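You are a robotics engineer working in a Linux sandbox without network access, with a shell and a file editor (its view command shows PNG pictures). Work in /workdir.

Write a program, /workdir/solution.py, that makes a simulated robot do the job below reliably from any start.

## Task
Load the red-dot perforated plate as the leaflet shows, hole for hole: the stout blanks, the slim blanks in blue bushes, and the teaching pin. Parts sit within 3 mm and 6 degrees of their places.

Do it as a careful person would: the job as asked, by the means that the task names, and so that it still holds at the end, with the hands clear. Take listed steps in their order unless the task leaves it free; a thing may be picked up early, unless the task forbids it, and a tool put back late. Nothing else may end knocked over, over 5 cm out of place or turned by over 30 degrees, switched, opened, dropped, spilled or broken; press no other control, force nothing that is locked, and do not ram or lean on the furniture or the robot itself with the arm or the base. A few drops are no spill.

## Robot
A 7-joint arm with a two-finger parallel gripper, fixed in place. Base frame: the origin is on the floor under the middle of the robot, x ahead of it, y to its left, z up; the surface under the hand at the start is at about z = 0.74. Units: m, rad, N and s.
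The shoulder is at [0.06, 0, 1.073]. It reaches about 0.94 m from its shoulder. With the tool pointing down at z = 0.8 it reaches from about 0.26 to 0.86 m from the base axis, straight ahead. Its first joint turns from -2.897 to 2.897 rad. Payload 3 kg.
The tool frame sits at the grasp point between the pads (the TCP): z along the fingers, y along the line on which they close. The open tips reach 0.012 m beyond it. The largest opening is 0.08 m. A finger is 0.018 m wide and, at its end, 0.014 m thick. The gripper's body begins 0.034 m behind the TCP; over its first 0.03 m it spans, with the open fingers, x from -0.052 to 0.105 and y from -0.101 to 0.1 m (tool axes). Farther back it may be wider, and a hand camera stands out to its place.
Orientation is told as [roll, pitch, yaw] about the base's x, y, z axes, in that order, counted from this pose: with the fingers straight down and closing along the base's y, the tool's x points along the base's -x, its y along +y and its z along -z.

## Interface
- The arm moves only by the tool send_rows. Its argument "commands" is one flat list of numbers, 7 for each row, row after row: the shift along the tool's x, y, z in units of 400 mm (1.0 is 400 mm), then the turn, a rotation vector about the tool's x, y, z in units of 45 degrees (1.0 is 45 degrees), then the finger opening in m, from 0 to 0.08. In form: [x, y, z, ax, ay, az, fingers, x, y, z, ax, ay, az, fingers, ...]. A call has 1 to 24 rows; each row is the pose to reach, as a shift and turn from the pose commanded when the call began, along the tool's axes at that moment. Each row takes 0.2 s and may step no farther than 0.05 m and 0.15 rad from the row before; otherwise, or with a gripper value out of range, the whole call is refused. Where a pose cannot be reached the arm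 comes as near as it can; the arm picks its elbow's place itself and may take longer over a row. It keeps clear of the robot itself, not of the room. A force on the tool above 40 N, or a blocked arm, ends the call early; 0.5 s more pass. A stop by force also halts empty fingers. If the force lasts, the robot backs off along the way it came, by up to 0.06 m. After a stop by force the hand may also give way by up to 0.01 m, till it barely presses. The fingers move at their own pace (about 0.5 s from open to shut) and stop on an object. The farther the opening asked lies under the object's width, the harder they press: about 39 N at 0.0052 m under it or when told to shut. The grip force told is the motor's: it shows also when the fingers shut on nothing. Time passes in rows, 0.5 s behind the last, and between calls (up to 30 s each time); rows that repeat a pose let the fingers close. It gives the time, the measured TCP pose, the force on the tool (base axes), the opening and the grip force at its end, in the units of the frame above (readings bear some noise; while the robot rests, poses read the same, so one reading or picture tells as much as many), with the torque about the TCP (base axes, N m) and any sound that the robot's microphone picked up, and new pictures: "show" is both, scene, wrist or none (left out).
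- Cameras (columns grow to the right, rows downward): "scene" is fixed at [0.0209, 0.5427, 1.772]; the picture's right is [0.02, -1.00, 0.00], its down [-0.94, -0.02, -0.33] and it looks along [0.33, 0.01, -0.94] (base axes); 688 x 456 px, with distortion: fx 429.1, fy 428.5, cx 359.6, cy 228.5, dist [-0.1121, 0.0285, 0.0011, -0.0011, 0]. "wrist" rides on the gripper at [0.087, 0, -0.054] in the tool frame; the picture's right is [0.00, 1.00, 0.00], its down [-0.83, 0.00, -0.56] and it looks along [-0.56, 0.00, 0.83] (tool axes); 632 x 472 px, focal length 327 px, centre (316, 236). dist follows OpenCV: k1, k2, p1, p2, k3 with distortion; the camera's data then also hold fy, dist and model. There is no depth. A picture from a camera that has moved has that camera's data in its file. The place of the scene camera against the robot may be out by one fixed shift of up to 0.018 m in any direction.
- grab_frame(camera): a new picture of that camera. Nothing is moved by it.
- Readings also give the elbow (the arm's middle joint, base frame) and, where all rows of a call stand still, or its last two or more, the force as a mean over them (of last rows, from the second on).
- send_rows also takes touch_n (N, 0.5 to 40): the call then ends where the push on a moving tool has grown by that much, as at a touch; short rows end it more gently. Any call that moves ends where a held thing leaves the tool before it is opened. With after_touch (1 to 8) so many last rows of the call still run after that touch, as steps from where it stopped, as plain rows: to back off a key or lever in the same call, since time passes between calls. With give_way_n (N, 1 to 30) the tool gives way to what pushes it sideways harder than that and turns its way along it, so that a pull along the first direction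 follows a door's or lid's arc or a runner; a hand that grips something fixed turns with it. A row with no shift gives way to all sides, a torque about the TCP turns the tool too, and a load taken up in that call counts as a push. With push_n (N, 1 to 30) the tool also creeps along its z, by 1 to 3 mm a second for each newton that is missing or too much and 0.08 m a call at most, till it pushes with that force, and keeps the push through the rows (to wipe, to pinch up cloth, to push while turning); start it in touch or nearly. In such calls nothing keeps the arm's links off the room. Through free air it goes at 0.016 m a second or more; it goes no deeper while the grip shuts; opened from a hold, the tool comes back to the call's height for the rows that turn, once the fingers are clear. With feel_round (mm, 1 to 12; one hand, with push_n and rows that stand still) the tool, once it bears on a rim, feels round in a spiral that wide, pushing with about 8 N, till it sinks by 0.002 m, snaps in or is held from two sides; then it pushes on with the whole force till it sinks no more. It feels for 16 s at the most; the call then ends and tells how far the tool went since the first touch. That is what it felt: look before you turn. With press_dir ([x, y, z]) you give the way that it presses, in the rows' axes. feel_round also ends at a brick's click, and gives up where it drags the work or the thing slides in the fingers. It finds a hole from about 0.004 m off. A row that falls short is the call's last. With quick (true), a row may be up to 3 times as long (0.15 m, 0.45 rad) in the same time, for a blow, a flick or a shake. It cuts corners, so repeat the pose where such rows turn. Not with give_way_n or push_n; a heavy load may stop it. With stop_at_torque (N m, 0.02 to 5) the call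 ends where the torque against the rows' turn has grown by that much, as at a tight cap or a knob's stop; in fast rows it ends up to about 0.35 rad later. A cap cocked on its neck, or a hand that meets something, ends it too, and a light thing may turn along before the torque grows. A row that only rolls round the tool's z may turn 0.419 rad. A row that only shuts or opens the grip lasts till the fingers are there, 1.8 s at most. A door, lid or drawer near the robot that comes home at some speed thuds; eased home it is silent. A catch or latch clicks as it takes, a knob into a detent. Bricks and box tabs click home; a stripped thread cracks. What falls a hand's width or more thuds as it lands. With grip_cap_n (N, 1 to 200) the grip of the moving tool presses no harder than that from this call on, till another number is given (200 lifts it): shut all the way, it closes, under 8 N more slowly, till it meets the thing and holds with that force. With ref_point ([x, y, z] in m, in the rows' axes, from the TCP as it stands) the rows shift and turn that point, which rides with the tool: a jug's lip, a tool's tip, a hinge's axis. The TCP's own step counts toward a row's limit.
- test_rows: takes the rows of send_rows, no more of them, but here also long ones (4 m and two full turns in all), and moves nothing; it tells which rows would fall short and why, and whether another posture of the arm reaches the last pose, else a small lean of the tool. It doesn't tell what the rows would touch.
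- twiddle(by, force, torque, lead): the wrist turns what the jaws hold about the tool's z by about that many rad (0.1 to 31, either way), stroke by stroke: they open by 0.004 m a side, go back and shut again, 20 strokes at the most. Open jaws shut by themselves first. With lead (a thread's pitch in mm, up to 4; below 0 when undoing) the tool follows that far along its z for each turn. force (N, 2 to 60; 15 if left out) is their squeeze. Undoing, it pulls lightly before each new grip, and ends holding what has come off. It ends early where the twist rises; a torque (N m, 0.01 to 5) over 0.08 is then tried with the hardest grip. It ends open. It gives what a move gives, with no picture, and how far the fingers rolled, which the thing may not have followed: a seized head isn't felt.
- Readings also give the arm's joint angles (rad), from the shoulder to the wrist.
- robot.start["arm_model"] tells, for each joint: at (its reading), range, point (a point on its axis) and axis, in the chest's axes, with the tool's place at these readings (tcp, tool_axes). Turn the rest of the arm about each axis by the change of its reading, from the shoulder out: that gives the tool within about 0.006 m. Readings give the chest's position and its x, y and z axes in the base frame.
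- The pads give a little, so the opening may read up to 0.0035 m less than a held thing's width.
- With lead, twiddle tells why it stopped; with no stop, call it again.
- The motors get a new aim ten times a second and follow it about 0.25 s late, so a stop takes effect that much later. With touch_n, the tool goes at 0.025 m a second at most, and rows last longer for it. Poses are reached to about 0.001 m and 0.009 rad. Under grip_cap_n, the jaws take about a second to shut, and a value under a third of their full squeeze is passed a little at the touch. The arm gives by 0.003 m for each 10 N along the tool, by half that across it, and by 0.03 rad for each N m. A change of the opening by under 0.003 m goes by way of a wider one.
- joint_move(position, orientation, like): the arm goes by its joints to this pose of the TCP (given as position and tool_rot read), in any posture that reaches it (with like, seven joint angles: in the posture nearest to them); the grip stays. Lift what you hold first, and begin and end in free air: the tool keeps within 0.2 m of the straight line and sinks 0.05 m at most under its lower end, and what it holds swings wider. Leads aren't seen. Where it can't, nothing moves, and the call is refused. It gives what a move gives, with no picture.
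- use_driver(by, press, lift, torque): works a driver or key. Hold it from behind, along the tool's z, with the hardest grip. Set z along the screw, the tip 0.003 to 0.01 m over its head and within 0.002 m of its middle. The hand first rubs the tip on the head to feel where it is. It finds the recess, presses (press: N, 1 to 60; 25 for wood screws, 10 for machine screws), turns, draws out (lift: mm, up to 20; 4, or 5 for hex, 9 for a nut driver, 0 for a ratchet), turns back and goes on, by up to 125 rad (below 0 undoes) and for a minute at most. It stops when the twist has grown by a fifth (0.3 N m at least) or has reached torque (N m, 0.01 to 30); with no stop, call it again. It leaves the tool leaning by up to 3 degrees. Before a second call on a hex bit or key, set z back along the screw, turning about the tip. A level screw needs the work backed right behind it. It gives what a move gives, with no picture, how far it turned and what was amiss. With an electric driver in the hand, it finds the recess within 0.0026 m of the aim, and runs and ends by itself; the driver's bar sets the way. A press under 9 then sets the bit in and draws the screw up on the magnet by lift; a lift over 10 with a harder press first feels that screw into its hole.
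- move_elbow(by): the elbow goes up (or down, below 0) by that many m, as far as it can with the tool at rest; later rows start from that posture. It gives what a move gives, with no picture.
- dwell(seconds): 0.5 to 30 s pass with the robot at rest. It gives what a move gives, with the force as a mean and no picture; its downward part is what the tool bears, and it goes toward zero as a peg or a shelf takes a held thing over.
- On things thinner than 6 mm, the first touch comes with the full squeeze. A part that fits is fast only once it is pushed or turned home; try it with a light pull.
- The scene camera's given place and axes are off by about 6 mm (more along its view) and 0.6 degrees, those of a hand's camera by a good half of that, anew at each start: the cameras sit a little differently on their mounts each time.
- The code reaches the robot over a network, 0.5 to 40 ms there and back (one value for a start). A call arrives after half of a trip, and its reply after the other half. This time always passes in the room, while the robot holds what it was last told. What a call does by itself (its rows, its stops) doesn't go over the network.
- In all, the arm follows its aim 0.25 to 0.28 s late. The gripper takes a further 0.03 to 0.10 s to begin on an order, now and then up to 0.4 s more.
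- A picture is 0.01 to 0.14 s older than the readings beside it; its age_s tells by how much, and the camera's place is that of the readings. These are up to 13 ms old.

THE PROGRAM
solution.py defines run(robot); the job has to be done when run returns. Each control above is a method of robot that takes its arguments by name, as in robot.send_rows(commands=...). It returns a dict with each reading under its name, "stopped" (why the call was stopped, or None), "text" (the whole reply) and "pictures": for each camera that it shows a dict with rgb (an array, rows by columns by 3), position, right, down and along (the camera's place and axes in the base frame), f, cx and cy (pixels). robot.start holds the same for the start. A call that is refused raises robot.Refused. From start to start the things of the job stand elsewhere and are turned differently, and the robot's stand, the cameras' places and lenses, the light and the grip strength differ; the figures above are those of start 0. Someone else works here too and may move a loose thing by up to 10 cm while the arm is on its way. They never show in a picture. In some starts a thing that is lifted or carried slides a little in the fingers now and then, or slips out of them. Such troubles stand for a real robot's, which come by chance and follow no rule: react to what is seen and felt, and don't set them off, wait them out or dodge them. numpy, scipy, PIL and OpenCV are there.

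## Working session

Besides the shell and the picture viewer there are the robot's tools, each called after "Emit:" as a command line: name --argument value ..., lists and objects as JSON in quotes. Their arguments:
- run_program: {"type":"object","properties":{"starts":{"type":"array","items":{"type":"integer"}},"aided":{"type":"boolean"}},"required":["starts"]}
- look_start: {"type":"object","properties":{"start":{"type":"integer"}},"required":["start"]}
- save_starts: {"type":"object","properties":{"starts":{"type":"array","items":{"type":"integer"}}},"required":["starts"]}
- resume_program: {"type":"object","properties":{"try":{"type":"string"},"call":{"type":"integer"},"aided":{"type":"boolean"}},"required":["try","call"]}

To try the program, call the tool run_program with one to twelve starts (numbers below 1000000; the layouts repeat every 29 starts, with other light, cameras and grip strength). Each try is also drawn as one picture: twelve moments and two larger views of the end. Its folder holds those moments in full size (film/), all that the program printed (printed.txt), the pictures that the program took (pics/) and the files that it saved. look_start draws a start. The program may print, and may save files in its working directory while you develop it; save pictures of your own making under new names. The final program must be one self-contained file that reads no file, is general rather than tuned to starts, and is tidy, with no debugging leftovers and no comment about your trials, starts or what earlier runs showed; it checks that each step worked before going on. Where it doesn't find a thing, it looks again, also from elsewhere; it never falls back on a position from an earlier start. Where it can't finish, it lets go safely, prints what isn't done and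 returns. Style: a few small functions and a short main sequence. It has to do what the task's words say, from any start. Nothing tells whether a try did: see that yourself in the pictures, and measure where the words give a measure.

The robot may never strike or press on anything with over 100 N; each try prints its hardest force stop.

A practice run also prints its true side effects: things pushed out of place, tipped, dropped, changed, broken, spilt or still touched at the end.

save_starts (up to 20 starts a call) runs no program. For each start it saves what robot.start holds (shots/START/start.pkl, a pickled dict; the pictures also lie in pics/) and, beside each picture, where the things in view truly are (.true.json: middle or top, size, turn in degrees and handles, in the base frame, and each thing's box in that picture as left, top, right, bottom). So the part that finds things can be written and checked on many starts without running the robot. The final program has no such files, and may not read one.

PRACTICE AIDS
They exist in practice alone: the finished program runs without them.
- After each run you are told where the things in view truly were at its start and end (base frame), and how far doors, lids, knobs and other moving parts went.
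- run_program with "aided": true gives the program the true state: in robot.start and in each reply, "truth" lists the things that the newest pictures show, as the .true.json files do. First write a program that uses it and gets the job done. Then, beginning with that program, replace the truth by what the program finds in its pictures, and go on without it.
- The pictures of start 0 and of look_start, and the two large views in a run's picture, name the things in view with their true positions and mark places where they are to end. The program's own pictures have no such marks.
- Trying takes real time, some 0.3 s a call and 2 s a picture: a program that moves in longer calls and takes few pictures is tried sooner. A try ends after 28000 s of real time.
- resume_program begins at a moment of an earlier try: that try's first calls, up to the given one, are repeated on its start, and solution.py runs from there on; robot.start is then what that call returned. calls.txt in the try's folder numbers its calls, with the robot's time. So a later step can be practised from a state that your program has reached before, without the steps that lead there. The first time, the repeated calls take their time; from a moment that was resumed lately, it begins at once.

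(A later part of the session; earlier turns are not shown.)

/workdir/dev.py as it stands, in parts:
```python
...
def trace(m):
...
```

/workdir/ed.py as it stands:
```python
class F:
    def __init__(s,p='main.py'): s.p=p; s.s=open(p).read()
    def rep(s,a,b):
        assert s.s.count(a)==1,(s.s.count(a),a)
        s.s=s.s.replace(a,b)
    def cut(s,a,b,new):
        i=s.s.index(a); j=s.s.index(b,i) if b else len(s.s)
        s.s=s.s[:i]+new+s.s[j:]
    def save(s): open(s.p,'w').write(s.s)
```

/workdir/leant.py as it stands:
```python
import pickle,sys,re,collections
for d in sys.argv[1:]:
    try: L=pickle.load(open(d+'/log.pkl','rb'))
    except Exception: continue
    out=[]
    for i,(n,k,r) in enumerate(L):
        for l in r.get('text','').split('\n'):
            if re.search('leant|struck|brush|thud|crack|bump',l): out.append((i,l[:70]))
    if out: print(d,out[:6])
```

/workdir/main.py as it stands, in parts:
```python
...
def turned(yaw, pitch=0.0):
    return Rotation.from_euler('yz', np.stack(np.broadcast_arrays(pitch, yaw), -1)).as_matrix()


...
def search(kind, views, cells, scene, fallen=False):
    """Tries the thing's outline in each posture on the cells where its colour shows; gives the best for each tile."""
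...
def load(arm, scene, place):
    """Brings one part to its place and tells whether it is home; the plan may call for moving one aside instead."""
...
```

Emit:
run_program --starts '[17,27,143]' --aided true

```text
start 17: the program ran to its end; ended at 889 s after 513 calls; force stops 0; side effects: none; picture: runs/043_start17/film.png
truly, at the start (base frame, m): stout carbide blank middle [0.601, 0.37, 0.796], turned 89.0 degrees; stout carbide blank middle [0.6, 0.326, 0.796], turned 89.0 degrees; stout carbide blank middle [0.599, 0.282, 0.796], turned 89.0 degrees; teaching pin middle [0.641, 0.51, 0.781], turned 28.0 degrees; reducing bush middle [0.428, 0.022, 0.756], turned -28.0 degrees; slim carbide blank middle [0.695, -0.104, 0.786], turned 85.0 degrees; reducing bush middle [0.828, -0.225, 0.756], turned 130.0 degrees; slim carbide blank middle [0.692, -0.148, 0.786], turned 85.0 degrees; reducing bush middle [0.778, -0.162, 0.756], turned -81.0 degrees; slim carbide blank middle [0.688, -0.192, 0.786], turned 85.0 degrees; reducing bush middle [0.552, -0.263, 0.756], turned 22.0 degrees; slim carbide blank middle [0.685, -0.236, 0.786], turned 85.0 degrees; red-dot perforated plate middle [0.655, 0.085, 0.767], turned -90.0 degrees; narrow blank holder middle [0.6, 0.348, 0.755], turned -91.0 degrees; wide blank holder middle [0.663, -0.168, 0.755], turned -95.0 degrees
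truly, at the end (base frame, m): stout carbide blank middle [0.712, 0.131, 0.805], turned 60.0 degrees; stout carbide blank middle [0.712, 0.085, 0.805], turned 60.0 degrees; stout carbide blank middle [0.713, 0.039, 0.805], turned 60.0 degrees; teaching pin middle [0.596, 0.037, 0.796], turned -9.0 degrees; reducing bush middle [0.641, 0.153, 0.775], turned -56.0 degrees; slim carbide blank middle [0.641, 0.153, 0.795], turned 74.0 degrees; reducing bush middle [0.642, 0.061, 0.775], turned 157.0 degrees; slim carbide blank middle [0.643, 0.108, 0.795], turned 63.0 degrees; reducing bush middle [0.643, 0.108, 0.775], turned -94.0 degrees; slim carbide blank middle [0.642, 0.061, 0.795], turned 88.0 degrees; reducing bush middle [0.642, 0.014, 0.775], turned 68.0 degrees; slim carbide blank middle [0.642, 0.014, 0.795], turned 96.0 degrees; narrow blank holder middle [0.6, 0.348, 0.755], turned -91.0 degrees
Looking again: the fingers did not close on the bush.
The plate is loaded.

start 27: the program ran to its end; ended at 1170 s after 680 calls; force stops 0; side effects: none; picture: runs/043_start27/film.png
truly, at the start (base frame, m): stout carbide blank middle [0.23, 0.66, 0.796], turned 127.0 degrees; stout carbide blank middle [0.256, 0.625, 0.796], turned 127.0 degrees; stout carbide blank middle [0.283, 0.59, 0.796], turned 127.0 degrees; teaching pin middle [0.415, 0.667, 0.781], turned 19.0 degrees; reducing bush middle [0.45, 0.275, 0.756], turned 140.0 degrees; slim carbide blank middle [0.669, 0.366, 0.786], turned 135.0 degrees; reducing bush middle [0.514, 0.316, 0.756], turned -57.0 degrees; slim carbide blank middle [0.7, 0.335, 0.786], turned 135.0 degrees; reducing bush middle [0.361, 0.486, 0.756], turned -29.0 degrees; slim carbide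 blank middle [0.731, 0.304, 0.786], turned 135.0 degrees; reducing bush middle [0.743, 0.43, 0.756], turned 22.0 degrees; slim carbide blank middle [0.762, 0.273, 0.786], turned 135.0 degrees; narrow blank holder middle [0.243, 0.642, 0.755], turned -53.0 degrees; red-dot perforated plate middle [0.509, 0.488, 0.767], turned -45.0 degrees
truly, at the end (base frame, m): stout carbide blank middle [0.518, 0.562, 0.805], turned 102.0 degrees; stout carbide blank middle [0.55, 0.529, 0.805], turned 107.0 degrees; stout carbide blank middle [0.582, 0.497, 0.805], turned 95.0 degrees; teaching pin middle [0.499, 0.413, 0.796], turned -1.0 degrees; reducing bush middle [0.547, 0.431, 0.775], turned -23.0 degrees; slim carbide blank middle [0.451, 0.53, 0.795], turned 142.0 degrees; reducing bush middle [0.484, 0.496, 0.775], turned -108.0 degrees; slim carbide blank middle [0.516, 0.462, 0.795], turned 129.0 degrees; reducing bush middle [0.452, 0.529, 0.775], turned -33.0 degrees; slim carbide blank middle [0.484, 0.496, 0.795], turned 108.0 degrees; reducing bush middle [0.516, 0.463, 0.775], turned 96.0 degrees; slim carbide blank middle [0.547, 0.431, 0.795], turned 154.0 degrees; narrow blank holder middle [0.243, 0.642, 0.755], turned -53.0 degrees
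The plate is loaded.

start 143: the program ran to its end; ended at 1612 s after 921 calls; force stops 0; side effects: none; picture: runs/043_start143/film.png
truly, at the start (base frame, m): stout carbide blank middle [0.23, 0.66, 0.796], turned 127.0 degrees; stout carbide blank middle [0.256, 0.625, 0.796], turned 127.0 degrees; stout carbide blank middle [0.283, 0.59, 0.796], turned 127.0 degrees; teaching pin middle [0.415, 0.667, 0.781], turned 19.0 degrees; reducing bush middle [0.45, 0.275, 0.756], turned 140.0 degrees; slim carbide blank middle [0.669, 0.366, 0.786], turned 135.0 degrees; reducing bush middle [0.514, 0.316, 0.756], turned -57.0 degrees; slim carbide blank middle [0.7, 0.335, 0.786], turned 135.0 degrees; reducing bush middle [0.361, 0.486, 0.756], turned -29.0 degrees; slim carbide blank middle [0.731, 0.304, 0.786], turned 135.0 degrees; reducing bush middle [0.743, 0.43, 0.756], turned 22.0 degrees; slim carbide blank middle [0.762, 0.273, 0.786], turned 135.0 degrees; narrow blank holder middle [0.243, 0.642, 0.755], turned -53.0 degrees
truly, at the end (base frame, m): stout carbide blank middle [0.519, 0.562, 0.805], turned 97.0 degrees; stout carbide blank middle [0.55, 0.53, 0.805], turned 102.0 degrees; stout carbide blank middle [0.583, 0.497, 0.805], turned 95.0 degrees; teaching pin middle [0.501, 0.414, 0.796], turned -5.0 degrees; reducing bush middle [0.549, 0.43, 0.775], turned -68.0 degrees; slim carbide blank middle [0.549, 0.43, 0.795], turned 134.0 degrees; reducing bush middle [0.485, 0.496, 0.775], turned -105.0 degrees; slim carbide blank middle [0.485, 0.496, 0.795], turned 100.0 degrees; reducing bush middle [0.453, 0.528, 0.775], turned -30.0 degrees; slim carbide blank middle [0.517, 0.462, 0.795], turned 133.0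 degrees; reducing bush middle [0.517, 0.463, 0.775], turned 93.0 degrees; slim carbide blank middle [0.453, 0.528, 0.795], turned 111.0 degrees; narrow blank holder middle [0.243, 0.642, 0.755], turned -53.0 degrees
The plate is loaded.
```

```bash
cd /workdir && for s in 17 27 143; do echo == $s; grep -h "MISHAP\|plan \|put" runs/043_start$s/trace.txt | grep -v "\[0\.[0-9]\] pick.*seat" | cut -c1-260; done; python leant.py runs/043_start* 2>&1 | tail
```

```text
== 17
[34 0.0s] read_plan st36 st38 st40 bu14 bu16 bu18 bu20 sl14 sl16 sl18 sl20 pi5
put bush 87.69563044982226
[87 1.9s] plan bush(0.6283 -0.0666 0.7467 ax 0.95 0.29 0.14 s0.89) [58.2] pick [ 0.6895 -0.0578  0.7577  1.4922  0.3   ] place [ 0.5549 -0.0472  0.7577  1.4922  0.3   ] SHOVE)
[195 0.9s] plan bush(0.4279 0.0221 0.7402 ax 0.00 0.00 1.00 s0.80) [5.0, 0.0] pick [0.4279 0.0221 0.7727 0.6101 0.0001] place [0.6431 0.1543 0.7941 0.2088 0.    ] seat
[215 1.0s] plan bush(0.7787 -0.1615 0.7406 ax -0.00 0.00 1.00 s0.87) [5.2, 0.8] pick [ 0.7787 -0.1615  0.7731  2.729   0.0001] place [ 0.6422  0.1071  0.7941 -0.468   0.    ] seat
[227] MISHAP the fingers did not close on the bush
[259 1.4s] plan bush(0.7862 -0.0858 0.7409 ax -0.00 0.00 1.00 s0.87) [5.2, 0.6] pick [ 0.7862 -0.0858  0.7734 -0.2676 -0.0001] place [ 0.6423  0.1072  0.7945 -0.4679  0.    ] seat
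[284 1.4s] plan bush(0.8274 -0.2246 0.7409 ax -0.00 0.00 1.00 s0.87) [5.2, 0.8] pick [ 0.8259 -0.2254  0.7731  0.4653 -0.3491] place [ 0.6416  0.0602  0.7969  0.8551 -0.3491] seat
[304 0.7s] plan bush(0.5063 -0.0463 0.7475 ax 0.99 -0.05 0.14 s0.88) [5.0] pick [ 0.5336 -0.0477  0.7565 -0.0487  0.0296] place [0.4369 0.3403 0.7568 0.     0.0237] bush(0.4096 0.3403 0.7477 ax 0.99 0.00 0.15 s0.88)
[353 0.4s] plan bush(0.4101 0.3412 0.7473 ax 0.99 -0.02 0.13 s0.87) [2.9] pick [ 0.4407  0.3405  0.7566 -0.0243  0.7416] place [ 0.6409  0.013   0.797   0.7762 -0.6981] seat
== 27
[34 0.0s] read_plan st36 st38 st40 bu14 bu16 bu18 bu20 sl14 sl16 sl18 sl20 pi5
put bush 3.043729138287534
put bush 100.63774891275146
[253 0.6s] plan bush(0.7423 0.4298 0.7402 ax -0.00 -0.00 1.00 s0.86) [1.3] pick [ 0.741   0.4294  0.7725  0.3122 -0.2619] place [ 0.5164  0.4627  0.796   1.5436 -0.2618] seat
[277 4.4s] plan slim(0.6998 0.3358 0.7454 ax -0.00 -0.00 1.00 s0.71) [54.9, 53.5, 2.0] pick [ 0.6998  0.3358  0.8114  1.4334 -0.    ] place [0.5309 0.166  0.8063 0.8889 0.    ] slim(0.5309 0.1660 0.7403 ax 0.00 0.00 1.00 s0.71)
[324 5.3s] plan slim(0.6687 0.3666 0.7451 ax -0.00 0.00 1.00 s0.71) [53.7, 53.3, 2.0] pick [0.6687 0.3666 0.8111 1.0921 0.    ] place [0.257  0.4092 0.8063 1.6721 0.    ] slim(0.2570 0.4092 0.7403 ax 0.00 0.00 1.00 s0.71)
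[378 2.2s] plan bush(0.7383 0.3694 0.7467 ax -0.93 0.34 0.15 s0.92) [53.5] pick [0.7472 0.3524 0.7575 2.3178 0.3   ] place [0.6929 0.4111 0.7575 2.3178 0.3   ] SHOVE)
[437 1.8s] plan bush(0.6816 0.4281 0.7460 ax -0.75 -0.65 0.16 s0.92) down 0.010 [8.6] pick [0.6687 0.4169 0.7541 0.7137 0.069 ] place [0.1347 0.4939 0.7546 0.5236 0.0635] bush(0.1495 0.5024 0.7470 ax -0.86 -0.49 0.15 s0.92)
[512 0.4s] plan bush(0.1496 0.5026 0.7470 ax -0.86 -0.49 0.16 s0.89) [2.8] pick [0.1232 0.4874 0.7569 3.6621 0.709 ] place [ 0.5492  0.4283  0.7972  1.5728 -0.6981] seat
== 143
[34 0.0s] read_plan st36 st38 st40 bu14 bu16 bu18 bu20 sl14 sl16 sl18 sl20 pi5
put bush 3.043480307428196
put bush 100.63546334373453
[244 0.6s] plan bush(0.7434 0.4295 0.7406 ax -0.00 -0.00 1.00 s0.86) [1.3] pick [ 0.7421  0.4291  0.773   0.3111 -0.2619] place [ 0.517   0.4618  0.7961  1.542  -0.2618] seat
[267 6.3s] plan slim(0.7006 0.3351 0.7464 ax -0.00 -0.00 1.00 s0.58) [47.7, 44.6, 2.0] pick [ 0.7006  0.3351  0.8124  1.432  -0.    ] place [0.5319 0.1652 0.8064 0.8868 0.    ] slim(0.5319 0.1652 0.7404 ax 0.00 0.00 1.00 s0.58)
[314 5.9s] plan slim(0.7314 0.3040 0.7461 ax 0.00 0.00 1.00 s0.58) [46.0, 43.5, 2.0] pick [0.7314 0.304  0.8121 1.3752 0.    ] place [0.2576 0.4085 0.8062 1.6701 0.    ] slim(0.2576 0.4085 0.7402 ax 0.00 0.00 1.00 s0.58)
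[364 3.1s] plan bush(0.7518 0.3636 0.7465 ax -0.91 0.37 0.16 s0.80) [45.6] pick [0.7069 0.3926 0.7583 1.1845 0.    ] place [0.7532 0.3738 0.7583 1.1845 0.    ] SHOVE)
[423 2.7s] plan slim(0.7622 0.2723 0.7461 ax -0.00 -0.00 1.00 s0.50) [40.3, 9.7, 2.0] pick [ 0.7622  0.2723  0.8121  1.0199 -0.    ] place [0.1361 0.4935 0.806  1.9679 0.    ] slim(0.1361 0.4935 0.7400 ax 0.00 0.00 1.00 s0.50)
[493 2.2s] plan bush(0.7587 0.3250 0.7476 ax -0.06 0.99 0.13 s0.88) [35.9] pick [0.7847 0.3083 0.7549 0.7532 0.    ] place [0.7231 0.3739 0.7549 0.7532 0.    ] SHOVE)
[551 3.3s] plan slim(0.6691 0.3664 0.7454 ax -0.00 -0.00 1.00 s0.61) [35.5, 11.7, 2.0] pick [ 0.6691  0.3664  0.8114  1.1915 -0.0001] place [0.361  0.3052 0.8061 1.3424 0.    ] slim(0.3610 0.3052 0.7401 ax 0.00 0.00 1.00 s0.61)
[621 2.5s] plan bush(0.7260 0.3928 0.7476 ax 0.89 -0.44 0.13 s0.89) [31.8] pick [0.7001 0.4096 0.7552 0.7524 0.    ] place [0.7821 0.3219 0.7552 0.7524 0.    ] SHOVE)
[679 1.5s] plan bush(0.7511 0.3745 0.7518 ax 0.99 -0.09 -0.07 s0.91) down 0.010 [8.3] pick [0.7668 0.373  0.756  3.0465 0.3683] place [0.5593 0.0223 0.7591 2.0944 0.1571] bush(0.5512 0.0363 0.7590 ax 0.48 -0.83 -0.28 s0.91)
[751 0.4s] plan bush(0.5470 0.0447 0.7472 ax 0.50 -0.86 0.12 s0.89) [3.0] pick [ 0.5625  0.0182  0.7564 -1.0426  0.7491] place [ 0.5499  0.4274  0.7968  1.571  -0.6981] seat
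```

```bash
cd /workdir && cat > /tmp/e.py <<'EOF'
import ed
f=ed.F()
f.rep("TURNS = (0, 0, 0.7, -0.7, 1.2, 0.3, -1.1, 0.5, -0.4)","TURNS = (0, 0, 0.7, -0.7, 1.2, 0.3, -1.1) * 2")
f.save()
EOF
PYTHONPATH=. python /tmp/e.py; python -m py_compile main.py && awk 'length>120' main.py; python -m pyflakes main.py 2>&1 | head; grep -n "truth\|open(\|pickle\|import " main.py; grep -n -i "start\b.*#\|trial\|earlier run" main.py; cp main.py tmp/main_v7b.py; cp main.py solution.py; md5sum solution.py; cat verify.py | head -40; ls shots | tr '\n' ' '
```

```text
python3.13: No module named pyflakes
7:from contextlib import suppress
8:from copy import copy
9:from dataclasses import dataclass, field, replace
10:from itertools import product
12:import cv2
13:import numpy as np
14:from scipy.optimize import least_squares
15:from scipy.spatial.transform import Rotation
5520cad80db06f51a2e49c13803f79ec  solution.py
"""end state from an aided log: each part's distance from its hole (by the true plate) and tilt"""
import pickle,sys,numpy as np,main as m
for path in sys.argv[1:]:
    L=pickle.load(open(path+'/log.pkl','rb')); things=[]
    last=max(i for i,(n,k,r) in enumerate(L) if r.get('gripper_force',0)>5 and 0.004<r.get('opening',0)<0.03 and k.get('commands',[1]*7)[6]==0)
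    for n,k,r in L[:last+2:-1]:
        for t in r.get('truth') or []:
            if not any(t['name']==o['name'] and np.linalg.norm(np.subtract(t['centre'],o['centre']))<0.004 for o in things): things.append(t)
    if '-v' in path or len(sys.argv)==2: print([(t['name'],t['centre'],t['yaw']) for t in things if 'plate' in t['name']])
    pl=[l for l in open(path+'/trace.txt') if 'calibrate' in l][-1]
    at=np.array(pl.split('plate(')[1].split()[:3],float); yaw=np.radians(float(pl.split(') ')[1].split()[0]))
    H=at+m.HOLES@m.turned(yaw).T; out=[]
    for t in things:
        d=np.linalg.norm((H-t['centre'])[:,:2],axis=1)
        if d.min()<0.03 and t['name'].split()[0] in('stout','slim','reducing','teaching'): out.append((t['name'][:2],int(d.argmin()),round(d.min()*1000,1),t['centre'][2],t['tilt']))
    want={'st':([36,38,40],0.805),'re':([14,16,18,20],0.775),'sl':([14,16,18,20],0.795),'te':([5],0.796)}
    ok=len(out)==12 and all(h in want[k][0] and d<2.6 and abs(z-want[k][1])<0.0015 and (t<4 or k in("st","sl") and t>176) for k,h,d,z,t in out)
    print(path,'OK' if ok else sorted(out),'max off',max(o[2] for o in out),'max tilt',max(o[4] for o in out))
0 1 10 11 12 13 14 15 16 17 18 19 2 20 21 22 23 24 25 26 27 28 29 3 30 31 4 5 58 6 7 8 9 
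```

Emit:
run_program --starts '[203,204,205,206,207,208,209,210,211,212]'

```text
start 203: the program ran to its end; ended at 538 s after 322 calls; force stops 0; side effects: none; picture: runs/044_start203/film.png
truly, at the start (base frame, m): stout carbide blank middle [0.191, 0.79, 0.796], turned 138.0 degrees; stout carbide blank middle [0.224, 0.761, 0.796], turned 138.0 degrees; stout carbide blank middle [0.256, 0.732, 0.796], turned 138.0 degrees; teaching pin middle [0.145, 0.708, 0.781], turned -62.0 degrees; reducing bush middle [0.491, 0.428, 0.756], turned -65.0 degrees; slim carbide blank middle [0.596, 0.52, 0.786], turned 124.0 degrees; reducing bush middle [0.55, 0.623, 0.756], turned 116.0 degrees; slim carbide blank middle [0.62, 0.484, 0.786], turned 124.0 degrees; reducing bush middle [0.805, 0.376, 0.756], turned -135.0 degrees; slim carbide blank middle [0.645, 0.447, 0.786], turned 124.0 degrees; reducing bush middle [0.7, 0.348, 0.756], turned -46.0 degrees; slim carbide blank middle [0.67, 0.411, 0.786], turned 124.0 degrees; wide blank holder middle [0.61, 0.45, 0.755], turned -56.0 degrees; red-dot perforated plate middle [0.403, 0.594, 0.767], turned -45.0 degrees
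truly, at the end (base frame, m): stout carbide blank middle [0.411, 0.668, 0.805], turned 143.0 degrees; stout carbide blank middle [0.445, 0.635, 0.805], turned 116.0 degrees; stout carbide blank middle [0.477, 0.603, 0.805], turned 113.0 degrees; teaching pin middle [0.395, 0.52, 0.796], turned -99.0 degrees; reducing bush middle [0.378, 0.602, 0.775], turned -148.0 degrees; slim carbide blank middle [0.347, 0.634, 0.795], turned 105.0 degrees; reducing bush middle [0.347, 0.634, 0.775], turned 129.0 degrees; slim carbide blank middle [0.378, 0.602, 0.795], turned 105.0 degrees; reducing bush middle [0.444, 0.538, 0.775], turned -68.0 degrees; slim carbide blank middle [0.411, 0.571, 0.795], turned 140.0 degrees; reducing bush middle [0.411, 0.57, 0.775], turned -29.0 degrees; slim carbide blank middle [0.444, 0.537, 0.795], turned 139.0 degrees; narrow blank holder middle [0.207, 0.776, 0.755], turned -42.0 degrees
The plate is loaded.

start 204: the program ran to its end; ended at 580 s after 353 calls; force stops 0; side effects: none; picture: runs/044_start204/film.png
truly, at the start (base frame, m): stout carbide blank middle [0.376, 0.726, 0.796], turned 152.0 degrees; stout carbide blank middle [0.414, 0.705, 0.796], turned 152.0 degrees; stout carbide blank middle [0.453, 0.684, 0.796], turned 152.0 degrees; teaching pin middle [0.252, 0.695, 0.781], turned -92.0 degrees; reducing bush middle [0.819, 0.39, 0.756], turned -126.0 degrees; slim carbide blank middle [0.655, 0.36, 0.786], turned 141.0 degrees; reducing bush middle [0.846, 0.225, 0.756], turned -14.0 degrees; slim carbide blank middle [0.689, 0.332, 0.786], turned 141.0 degrees; reducing bush middle [0.749, 0.14, 0.756], turned 176.0 degrees; slim carbide blank middle [0.723, 0.304, 0.786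], turned 141.0 degrees; reducing bush middle [0.696, 0.421, 0.756], turned -124.0 degrees; slim carbide blank middle [0.757, 0.276, 0.786], turned 141.0 degrees
truly, at the end (base frame, m): stout carbide blank middle [0.553, 0.598, 0.805], turned 142.0 degrees; stout carbide blank middle [0.585, 0.565, 0.805], turned 142.0 degrees; stout carbide blank middle [0.618, 0.531, 0.805], turned 125.0 degrees; teaching pin middle [0.535, 0.45, 0.796], turned -129.0 degrees; reducing bush middle [0.519, 0.533, 0.775], turned -157.0 degrees; slim carbide blank middle [0.486, 0.564, 0.795], turned 122.0 degrees; reducing bush middle [0.552, 0.498, 0.775], turned 64.0 degrees; slim carbide blank middle [0.52, 0.533, 0.795], turned 105.0 degrees; reducing bush middle [0.585, 0.466, 0.775], turned -157.0 degrees; slim carbide blank middle [0.552, 0.497, 0.795], turned 127.0 degrees; reducing bush middle [0.486, 0.564, 0.775], turned -102.0 degrees; slim carbide blank middle [0.585, 0.465, 0.795], turned 160.0 degrees; narrow blank holder middle [0.395, 0.715, 0.755], turned -28.0 degrees
The plate is loaded.

start 205: the program ran to its end; ended at 669 s after 406 calls; force stops 0; side effects: none; picture: runs/044_start205/film.png
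truly, at the start (base frame, m): stout carbide blank middle [0.302, 0.608, 0.796], turned 164.0 degrees; stout carbide blank middle [0.344, 0.596, 0.796], turned 164.0 degrees; stout carbide blank middle [0.386, 0.584, 0.796], turned 164.0 degrees; teaching pin middle [0.46, 0.646, 0.781], turned 48.0 degrees; reducing bush middle [0.547, 0.288, 0.756], turned 86.0 degrees; slim carbide blank middle [0.695, 0.322, 0.786], turned 135.0 degrees; reducing bush middle [0.638, 0.341, 0.75], turned 23.0 degrees; slim carbide blank middle [0.726, 0.291, 0.786], turned 135.0 degrees; reducing bush middle [0.755, 0.338, 0.756], turned 178.0 degrees; slim carbide blank middle [0.757, 0.26, 0.786], turned 135.0 degrees; reducing bush middle [0.709, 0.135, 0.756], turned -87.0 degrees; slim carbide blank middle [0.788, 0.228, 0.786], turned 135.0 degrees
truly, at the end (base frame, m): stout carbide blank middle [0.554, 0.526, 0.805], turned 143.0 degrees; stout carbide blank middle [0.587, 0.493, 0.805], turned 131.0 degrees; stout carbide blank middle [0.62, 0.461, 0.805], turned 120.0 degrees; teaching pin middle [0.537, 0.378, 0.796], turned 40.0 degrees; reducing bush middle [0.487, 0.493, 0.775], turned 67.0 degrees; slim carbide blank middle [0.487, 0.493, 0.795], turned 117.0 degrees; reducing bush middle [0.586, 0.396, 0.775], turned -120.0 degrees; slim carbide blank middle [0.521, 0.46, 0.795], turned 115.0 degrees; reducing bush middle [0.521, 0.461, 0.775], turned 140.0 degrees; slim carbide blank middle [0.553, 0.427, 0.795], turned 109.0 degrees; reducing bush middle [0.553, 0.428, 0.775], turned -59.0 degrees; slim carbide blank middle [0.586, 0.396, 0.795], turned 154.0 degrees; narrow blank holder middle [0.323, 0.602, 0.755], turned -16.0 degrees
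The plate is loaded.

start 206: the program ran to its end; ended at 521 s after 322 calls; force stops 0; side effects: none; picture: runs/044_start206/film.png
truly, at the start (base frame, m): stout carbide blank middle [0.57, 0.307, 0.796], turned 101.0 degrees; stout carbide blank middle [0.579, 0.263, 0.796], turned 101.0 degrees; stout carbide blank middle [0.587, 0.22, 0.796], turned 101.0 degrees; teaching pin middle [0.659, 0.239, 0.781], turned 146.0 degrees; reducing bush middle [0.489, -0.244, 0.756], turned 110.0 degrees; slim carbide blank middle [0.729, -0.187, 0.786], turned 87.0 degrees; reducing bush middle [0.508, -0.023, 0.756], turned -40.0 degrees; slim carbide blank middle [0.727, -0.231, 0.786], turned 87.0 degrees; reducing bush middle [0.874, -0.224, 0.756], turned -13.0 degrees; slim carbide blank middle [0.725, -0.275, 0.786], turned 87.0 degrees; reducing bush middle [0.562, -0.18, 0.756], turned -4.0 degrees; slim carbide blank middle [0.723, -0.319, 0.786], turned 87.0 degrees; red-dot perforated plate middle [0.655, 0.035, 0.767], turned -90.0 degrees; narrow blank holder middle [0.574, 0.285, 0.755], turned -79.0 degrees; leaflet middle [0.878, 0.018, 0.873], turned -90.0 degrees
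truly, at the end (base frame, m): stout carbide blank middle [0.713, 0.081, 0.805], turned 72.0 degrees; stout carbide blank middle [0.713, 0.036, 0.805], turned 83.0 degrees; stout carbide blank middle [0.713, -0.011, 0.805], turned 72.0 degrees; teaching pin middle [0.597, -0.01, 0.796], turned 116.0 degrees; reducing bush middle [0.643, 0.013, 0.775], turned 142.0 degrees; slim carbide blank middle [0.642, 0.103, 0.795], turned 73.0 degrees; reducing bush middle [0.643, 0.104, 0.775], turned -59.0 degrees; slim carbide blank middle [0.643, 0.057, 0.795], turned 60.0 degrees; reducing bush middle [0.643, -0.033, 0.775], turned -30.0 degrees; slim carbide blank middle [0.642, 0.013, 0.795], turned 82.0 degrees; reducing bush middle [0.643, 0.058, 0.775], turned -51.0 degrees; slim carbide blank middle [0.644, -0.033, 0.795], turned 109.0 degrees; narrow blank holder middle [0.574, 0.285, 0.755], turned -79.0 degrees
The plate is loaded.

start 207: the program ran to its end; ended at 545 s after 343 calls; force stops 0; side effects: none; picture: runs/044_start207/film.png
truly, at the start (base frame, m): stout carbide blank middle [0.622, 0.242, 0.796], turned 120.0 degrees; stout carbide blank middle [0.643, 0.204, 0.796], turned 120.0 degrees; stout carbide blank middle [0.665, 0.166, 0.796], turned 120.0 degrees; teaching pin middle [0.791, 0.118, 0.781], turned 115.0 degrees; reducing bush middle [0.654, -0.26, 0.756], turned -149.0 degrees; slim carbide blank middle [0.571, -0.261, 0.786], turned 79.0 degrees; reducing bush middle [0.768, -0.211, 0.756], turned 145.0 degrees; slim carbide blank middle [0.562, -0.304, 0.786], turned 79.0 degrees; reducing bush middle [0.726, -0.252, 0.756], turned -92.0 degrees; slim carbide blank middle [0.554, -0.347, 0.786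], turned 79.0 degrees; reducing bush middle [0.736, -0.305, 0.756], turned -37.0 degrees; slim carbide blank middle [0.545, -0.39, 0.786], turned 79.0 degrees; narrow blank holder middle [0.632, 0.223, 0.755], turned -60.0 degrees
truly, at the end (base frame, m): stout carbide blank middle [0.714, -0.018, 0.805], turned 100.0 degrees; stout carbide blank middle [0.713, -0.064, 0.805], turned 89.0 degrees; stout carbide blank middle [0.714, -0.111, 0.805], turned 67.0 degrees; teaching pin middle [0.597, -0.11, 0.796], turned 94.0 degrees; reducing bush middle [0.644, -0.042, 0.775], turned -158.0 degrees; slim carbide blank middle [0.644, 0.003, 0.795], turned 72.0 degrees; reducing bush middle [0.644, 0.003, 0.775], turned 158.0 degrees; slim carbide blank middle [0.644, -0.042, 0.795], turned 48.0 degrees; reducing bush middle [0.644, -0.087, 0.775], turned -81.0 degrees; slim carbide blank middle [0.644, -0.087, 0.795], turned 83.0 degrees; reducing bush middle [0.643, -0.134, 0.775], turned -4.0 degrees; slim carbide blank middle [0.643, -0.134, 0.795], turned 116.0 degrees; narrow blank holder middle [0.632, 0.223, 0.755], turned -60.0 degrees; box of nitrile gloves middle [0.955, 0.375, 0.773], turned -86.0 degrees
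The plate is loaded.

start 208: the program ran to its end; ended at 547 s after 335 calls; force stops 0; side effects: none; picture: runs/044_start208/film.png
truly, at the start (base frame, m): stout carbide blank middle [0.694, 0.232, 0.796], turned 84.0 degrees; stout carbide blank middle [0.69, 0.188, 0.796], turned 84.0 degrees; stout carbide blank middle [0.686, 0.144, 0.796], turned 84.0 degrees; teaching pin middle [0.762, 0.012, 0.781], turned -130.0 degrees; reducing bush middle [0.844, -0.401, 0.756], turned 112.0 degrees; slim carbide blank middle [0.684, -0.263, 0.786], turned 96.0 degrees; reducing bush middle [0.514, -0.33, 0.756], turned 26.0 degrees; slim carbide blank middle [0.688, -0.307, 0.786], turned 96.0 degrees; reducing bush middle [0.66, -0.203, 0.756], turned 137.0 degrees; slim carbide blank middle [0.693, -0.351, 0.786], turned 96.0 degrees; reducing bush middle [0.77, -0.393, 0.756], turned 173.0 degrees; slim carbide blank middle [0.697, -0.394, 0.786], turned 96.0 degrees; red-dot perforated plate middle [0.655, -0.065, 0.767], turned -90.0 degrees; narrow blank holder middle [0.692, 0.21, 0.755], turned -96.0 degrees
truly, at the end (base frame, m): stout carbide blank middle [0.714, -0.019, 0.805], turned 74.0 degrees; stout carbide blank middle [0.714, -0.065, 0.805], turned 74.0 degrees; stout carbide blank middle [0.713, -0.111, 0.805], turned 61.0 degrees; teaching pin middle [0.596, -0.111, 0.796], turned -120.0 degrees; reducing bush middle [0.644, -0.134, 0.775], turned -118.0 degrees; slim carbide blank middle [0.642, 0.004, 0.795], turned 73.0 degrees; reducing bush middle [0.644, -0.042, 0.775], turned -4.0 degrees; slim carbide blank middle [0.643, -0.042, 0.795], turned 50.0 degrees; reducing bush middle [0.643, 0.004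, 0.775], turned 69.0 degrees; slim carbide blank middle [0.643, -0.088, 0.795], turned 82.0 degrees; reducing bush middle [0.643, -0.088, 0.775], turned 165.0 degrees; slim carbide blank middle [0.644, -0.134, 0.795], turned 120.0 degrees; narrow blank holder middle [0.692, 0.21, 0.755], turned -96.0 degrees; box of nitrile gloves middle [0.955, 0.375, 0.773], turned -86.0 degrees
The plate is loaded.

start 209: the program ran to its end; ended at 543 s after 346 calls; force stops 0; side effects: none; picture: runs/044_start209/film.png
truly, at the start (base frame, m): stout carbide blank middle [0.739, 0.46, 0.796], turned 82.0 degrees; stout carbide blank middle [0.732, 0.416, 0.796], turned 82.0 degrees; stout carbide blank middle [0.726, 0.373, 0.796], turned 82.0 degrees; teaching pin middle [0.455, 0.23, 0.781], turned -125.0 degrees; reducing bush middle [0.761, -0.318, 0.756], turned -45.0 degrees; slim carbide blank middle [0.756, -0.068, 0.786], turned 88.0 degrees; reducing bush middle [0.583, -0.17, 0.756], turned 111.0 degrees; slim carbide blank middle [0.755, -0.112, 0.786], turned 88.0 degrees; reducing bush middle [0.523, 0.217, 0.756], turned -146.0 degrees; slim carbide blank middle [0.753, -0.156, 0.786], turned 88.0 degrees; reducing bush middle [0.632, -0.059, 0.756], turned -161.0 degrees; slim carbide blank middle [0.751, -0.2, 0.786], turned 88.0 degrees
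truly, at the end (base frame, m): stout carbide blank middle [0.713, 0.181, 0.805], turned 92.0 degrees; stout carbide blank middle [0.713, 0.135, 0.805], turned 91.0 degrees; stout carbide blank middle [0.714, 0.089, 0.805], turned 60.0 degrees; teaching pin middle [0.596, 0.09, 0.796], turned -146.0 degrees; reducing bush middle [0.643, 0.067, 0.775], turned -11.0 degrees; slim carbide blank middle [0.643, 0.204, 0.795], turned 78.0 degrees; reducing bush middle [0.643, 0.112, 0.775], turned 121.0 degrees; slim carbide blank middle [0.642, 0.158, 0.795], turned 60.0 degrees; reducing bush middle [0.643, 0.204, 0.775], turned -173.0 degrees; slim carbide blank middle [0.643, 0.112, 0.795], turned 83.0 degrees; reducing bush middle [0.643, 0.158, 0.775], turned 141.0 degrees; slim carbide blank middle [0.643, 0.067, 0.795], turned 110.0 degrees; narrow blank holder middle [0.735, 0.438, 0.755], turned -98.0 degrees
The plate is loaded.

start 210: the program ran to its end; ended at 502 s after 311 calls; force stops 0; side effects: none; picture: runs/044_start210/film.png
truly, at the start (base frame, m): stout carbide blank middle [0.732, 0.365, 0.796], turned 61.0 degrees; stout carbide blank middle [0.711, 0.326, 0.796], turned 61.0 degrees; stout carbide blank middle [0.69, 0.288, 0.796], turned 61.0 degrees; teaching pin middle [0.675, 0.351, 0.781], turned 160.0 degrees; reducing bush middle [0.834, -0.222, 0.756], turned 160.0 degrees; slim carbide blank middle [0.717, -0.142, 0.786], turned 68.0 degrees; reducing bush middle [0.51, 0.104, 0.756], turned 68.0 degrees; slim carbide blank middle [0.7, -0.183, 0.786], turned 68.0 degrees; reducing bush middle [0.538, -0.233, 0.756], turned 152.0 degrees; slim carbide blank middle [0.684, -0.224, 0.786], turned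 68.0 degrees; reducing bush middle [0.776, -0.101, 0.756], turned -70.0 degrees; slim carbide blank middle [0.667, -0.264, 0.786], turned 68.0 degrees; wide blank holder middle [0.667, -0.193, 0.755], turned -112.0 degrees
truly, at the end (base frame, m): stout carbide blank middle [0.714, 0.131, 0.805], turned 44.0 degrees; stout carbide blank middle [0.714, 0.086, 0.805], turned 36.0 degrees; stout carbide blank middle [0.714, 0.039, 0.805], turned 34.0 degrees; teaching pin middle [0.597, 0.039, 0.796], turned 129.0 degrees; reducing bush middle [0.644, 0.017, 0.775], turned -157.0 degrees; slim carbide blank middle [0.644, 0.154, 0.795], turned 60.0 degrees; reducing bush middle [0.644, 0.154, 0.775], turned 31.0 degrees; slim carbide blank middle [0.644, 0.107, 0.795], turned 54.0 degrees; reducing bush middle [0.643, 0.062, 0.775], turned 173.0 degrees; slim carbide blank middle [0.644, 0.061, 0.795], turned 82.0 degrees; reducing bush middle [0.644, 0.108, 0.775], turned -98.0 degrees; slim carbide blank middle [0.644, 0.017, 0.795], turned 82.0 degrees; narrow blank holder middle [0.722, 0.346, 0.755], turned -119.0 degrees
The plate is loaded.

start 211: the program ran to its end; ended at 516 s after 318 calls; force stops 0; side effects: none; picture: runs/044_start211/film.png
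truly, at the start (base frame, m): stout carbide blank middle [0.646, 0.26, 0.796], turned 66.0 degrees; stout carbide blank middle [0.628, 0.22, 0.796], turned 66.0 degrees; stout carbide blank middle [0.61, 0.179, 0.796], turned 66.0 degrees; teaching pin middle [0.781, 0.16, 0.781], turned 112.0 degrees; reducing bush middle [0.497, -0.19, 0.756], turned 178.0 degrees; slim carbide blank middle [0.723, -0.227, 0.786], turned 106.0 degrees; reducing bush middle [0.792, -0.039, 0.756], turned -51.0 degrees; slim carbide blank middle [0.735, -0.269, 0.786], turned 106.0 degrees; reducing bush middle [0.732, -0.457, 0.756], turned -177.0 degrees; slim carbide blank middle [0.748, -0.311, 0.786], turned 106.0 degrees; reducing bush middle [0.519, -0.14, 0.756], turned -21.0 degrees; slim carbide blank middle [0.76, -0.353, 0.786], turned 106.0 degrees; red-dot perforated plate middle [0.655, -0.015, 0.767], turned -90.0 degrees; narrow blank holder middle [0.637, 0.24, 0.755], turned -114.0 degrees; leaflet middle [0.935, -0.004, 0.873], turned -88.0 degrees
truly, at the end (base frame, m): stout carbide blank middle [0.714, 0.032, 0.805], turned 46.0 degrees; stout carbide blank middle [0.714, -0.014, 0.805], turned 50.0 degrees; stout carbide blank middle [0.713, -0.06, 0.805], turned 43.0 degrees; teaching pin middle [0.597, -0.061, 0.796], turned 100.0 degrees; reducing bush middle [0.644, -0.037, 0.775], turned -160.0 degrees; slim carbide blank middle [0.643, 0.055, 0.795], turned 73.0 degrees; reducing bush middle [0.643, 0.055, 0.775], turned -100.0 degrees; slim carbide blank middle [0.643, 0.009, 0.795], turned 118.0 degrees; reducing bush middle [0.643, -0.083, 0.775], turned -73.0 degrees; slim carbide blank middle [0.644, -0.037, 0.795], turned 155.0 degrees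; reducing bush middle [0.643, 0.009, 0.775], turned -66.0 degrees; slim carbide blank middle [0.643, -0.083, 0.795], turned 153.0 degrees; narrow blank holder middle [0.637, 0.24, 0.755], turned -114.0 degrees
The plate is loaded.

start 212: the program ran to its end; ended at 615 s after 373 calls; force stops 0; side effects: none; picture: runs/044_start212/film.png
truly, at the start (base frame, m): stout carbide blank middle [0.588, 0.381, 0.796], turned 82.0 degrees; stout carbide blank middle [0.581, 0.338, 0.796], turned 82.0 degrees; stout carbide blank middle [0.575, 0.294, 0.796], turned 82.0 degrees; teaching pin middle [0.824, 0.414, 0.781], turned -91.0 degrees; reducing bush middle [0.728, -0.076, 0.756], turned 81.0 degrees; slim carbide blank middle [0.668, -0.145, 0.786], turned 98.0 degrees; reducing bush middle [0.763, 0.099, 0.756], turned -159.0 degrees; slim carbide blank middle [0.675, -0.189, 0.786], turned 98.0 degrees; reducing bush middle [0.746, -0.119, 0.756], turned -12.0 degrees; slim carbide blank middle [0.681, -0.232, 0.786], turned 98.0 degrees; reducing bush middle [0.474, -0.224, 0.756], turned -158.0 degrees; slim carbide blank middle [0.688, -0.276, 0.786], turned 98.0 degrees; narrow blank holder middle [0.585, 0.359, 0.755], turned -98.0 degrees; red-dot perforated plate middle [0.655, 0.085, 0.767], turned -90.0 degrees
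truly, at the end (base frame, m): stout carbide blank middle [0.713, 0.131, 0.805], turned 53.0 degrees; stout carbide blank middle [0.713, 0.086, 0.805], turned 56.0 degrees; stout carbide blank middle [0.714, 0.039, 0.805], turned 55.0 degrees; teaching pin middle [0.597, 0.04, 0.796], turned -81.0 degrees; reducing bush middle [0.644, 0.155, 0.775], turned -148.0 degrees; slim carbide blank middle [0.643, 0.155, 0.795], turned 69.0 degrees; reducing bush middle [0.644, 0.017, 0.775], turned -122.0 degrees; slim carbide blank middle [0.643, 0.108, 0.795], turned 63.0 degrees; reducing bush middle [0.644, 0.108, 0.775], turned -26.0 degrees; slim carbide blank middle [0.643, 0.062, 0.795], turned 79.0 degrees; reducing bush middle [0.643, 0.062, 0.775], turned -141.0 degrees; slim carbide blank middle [0.644, 0.017, 0.795], turned 118.0 degrees; narrow blank holder middle [0.585, 0.359, 0.755], turned -98.0 degrees
The plate is loaded.
```

```bash
cd /workdir && cat > final_check.py <<'EOF'
"""reported true end positions (mm) against the holes of the plate at its true starting pose"""
import sys,glob,json,pickle,re,numpy as np,main as m
P={}
for f in glob.glob('shots/*/pics/*.true.json')+glob.glob('shots/*/*.true.json'):
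    T=json.load(open(f)); T=T if isinstance(T,list) else next(v for v in T.values() if isinstance(v,list))
    for t in T:
        if 'red-dot' in t['name']: P[int(f.split('/')[1])%29]=(t['centre'],t['yaw'],'true')
for f in glob.glob('runs/03[3478]*/trace.txt'):
    l=[l for l in open(f) if 'calibrate' in l][0]
    P.setdefault(int(re.search(r'start(\d+)',f)[1])%29,(np.array(l.split('plate(')[1].split()[:3],float),float(l.split(') ')[1].split()[0]),'seen'))
W={805:[36,38,40],796:[5],775:[14,16,18,20],795:[14,16,18,20]}
for line in open(sys.argv[1]):
    s,*groups=line.split('|'); at,yaw,src=P[int(s)%29]; H=(np.array(at)+m.HOLES@m.turned(np.radians(yaw)).T)[:,:2]*1000; off=[]; ok=True
    for g,z in zip(groups,W):
        d=np.linalg.norm(np.array(g.split(),float).reshape(-1,1,2)-H,axis=2); off+=list(d.min(1)); ok&=sorted(d.argmin(1))==W[z]
    print(s,'holes right' if ok else 'CHECK','n',len(off),'max off %.1f mm'%max(off),src)
EOF
cat > tmp/end44.txt <<'EOF'
203|411 668 445 635 477 603|395 520|378 602 347 634 444 538 411 570|347 634 378 602 411 571 444 537
204|553 598 585 565 618 531|535 450|519 533 552 498 585 466 486 564|486 564 520 533 552 497 585 465
205|554 526 587 493 620 461|537 378|487 493 586 396 521 461 553 428|487 493 521 460 553 427 586 396
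206|713 81 713 36 713 -11|597 -10|643 13 643 104 643 -33 643 58|642 103 643 57 642 13 644 -33
207|714 -18 713 -64 714 -111|597 -110|644 -42 644 3 644 -87 643 -134|644 3 644 -42 644 -87 643 -134
208|714 -19 714 -65 713 -111|596 -111|644 -134 644 -42 643 4 643 -88|642 4 643 -42 643 -88 644 -134
209|713 181 713 135 714 89|596 90|643 67 643 112 643 204 643 158|643 204 642 158 643 112 643 67
210|714 131 714 86 714 39|597 39|644 17 644 154 643 62 644 108|644 154 644 107 644 61 644 17
211|714 32 714 -14 713 -60|597 -61|644 -37 643 55 643 -83 643 9|643 55 643 9 644 -37 643 -83
212|713 131 713 86 714 39|597 40|644 155 644 17 644 108 643 62|643 155 643 108 643 62 644 17
EOF
python final_check.py tmp/end44.txt
```

```text
203 holes right n 12 max off 1.5 mm true
204 holes right n 12 max off 2.1 mm true
205 holes right n 12 max off 2.3 mm true
206 holes right n 12 max off 1.6 mm true
207 holes right n 12 max off 1.6 mm seen
208 holes right n 12 max off 1.3 mm true
209 holes right n 12 max off 1.3 mm true
210 holes right n 12 max off 1.2 mm true
211 holes right n 12 max off 1.2 mm true
212 holes right n 12 max off 1.2 mm seen
```

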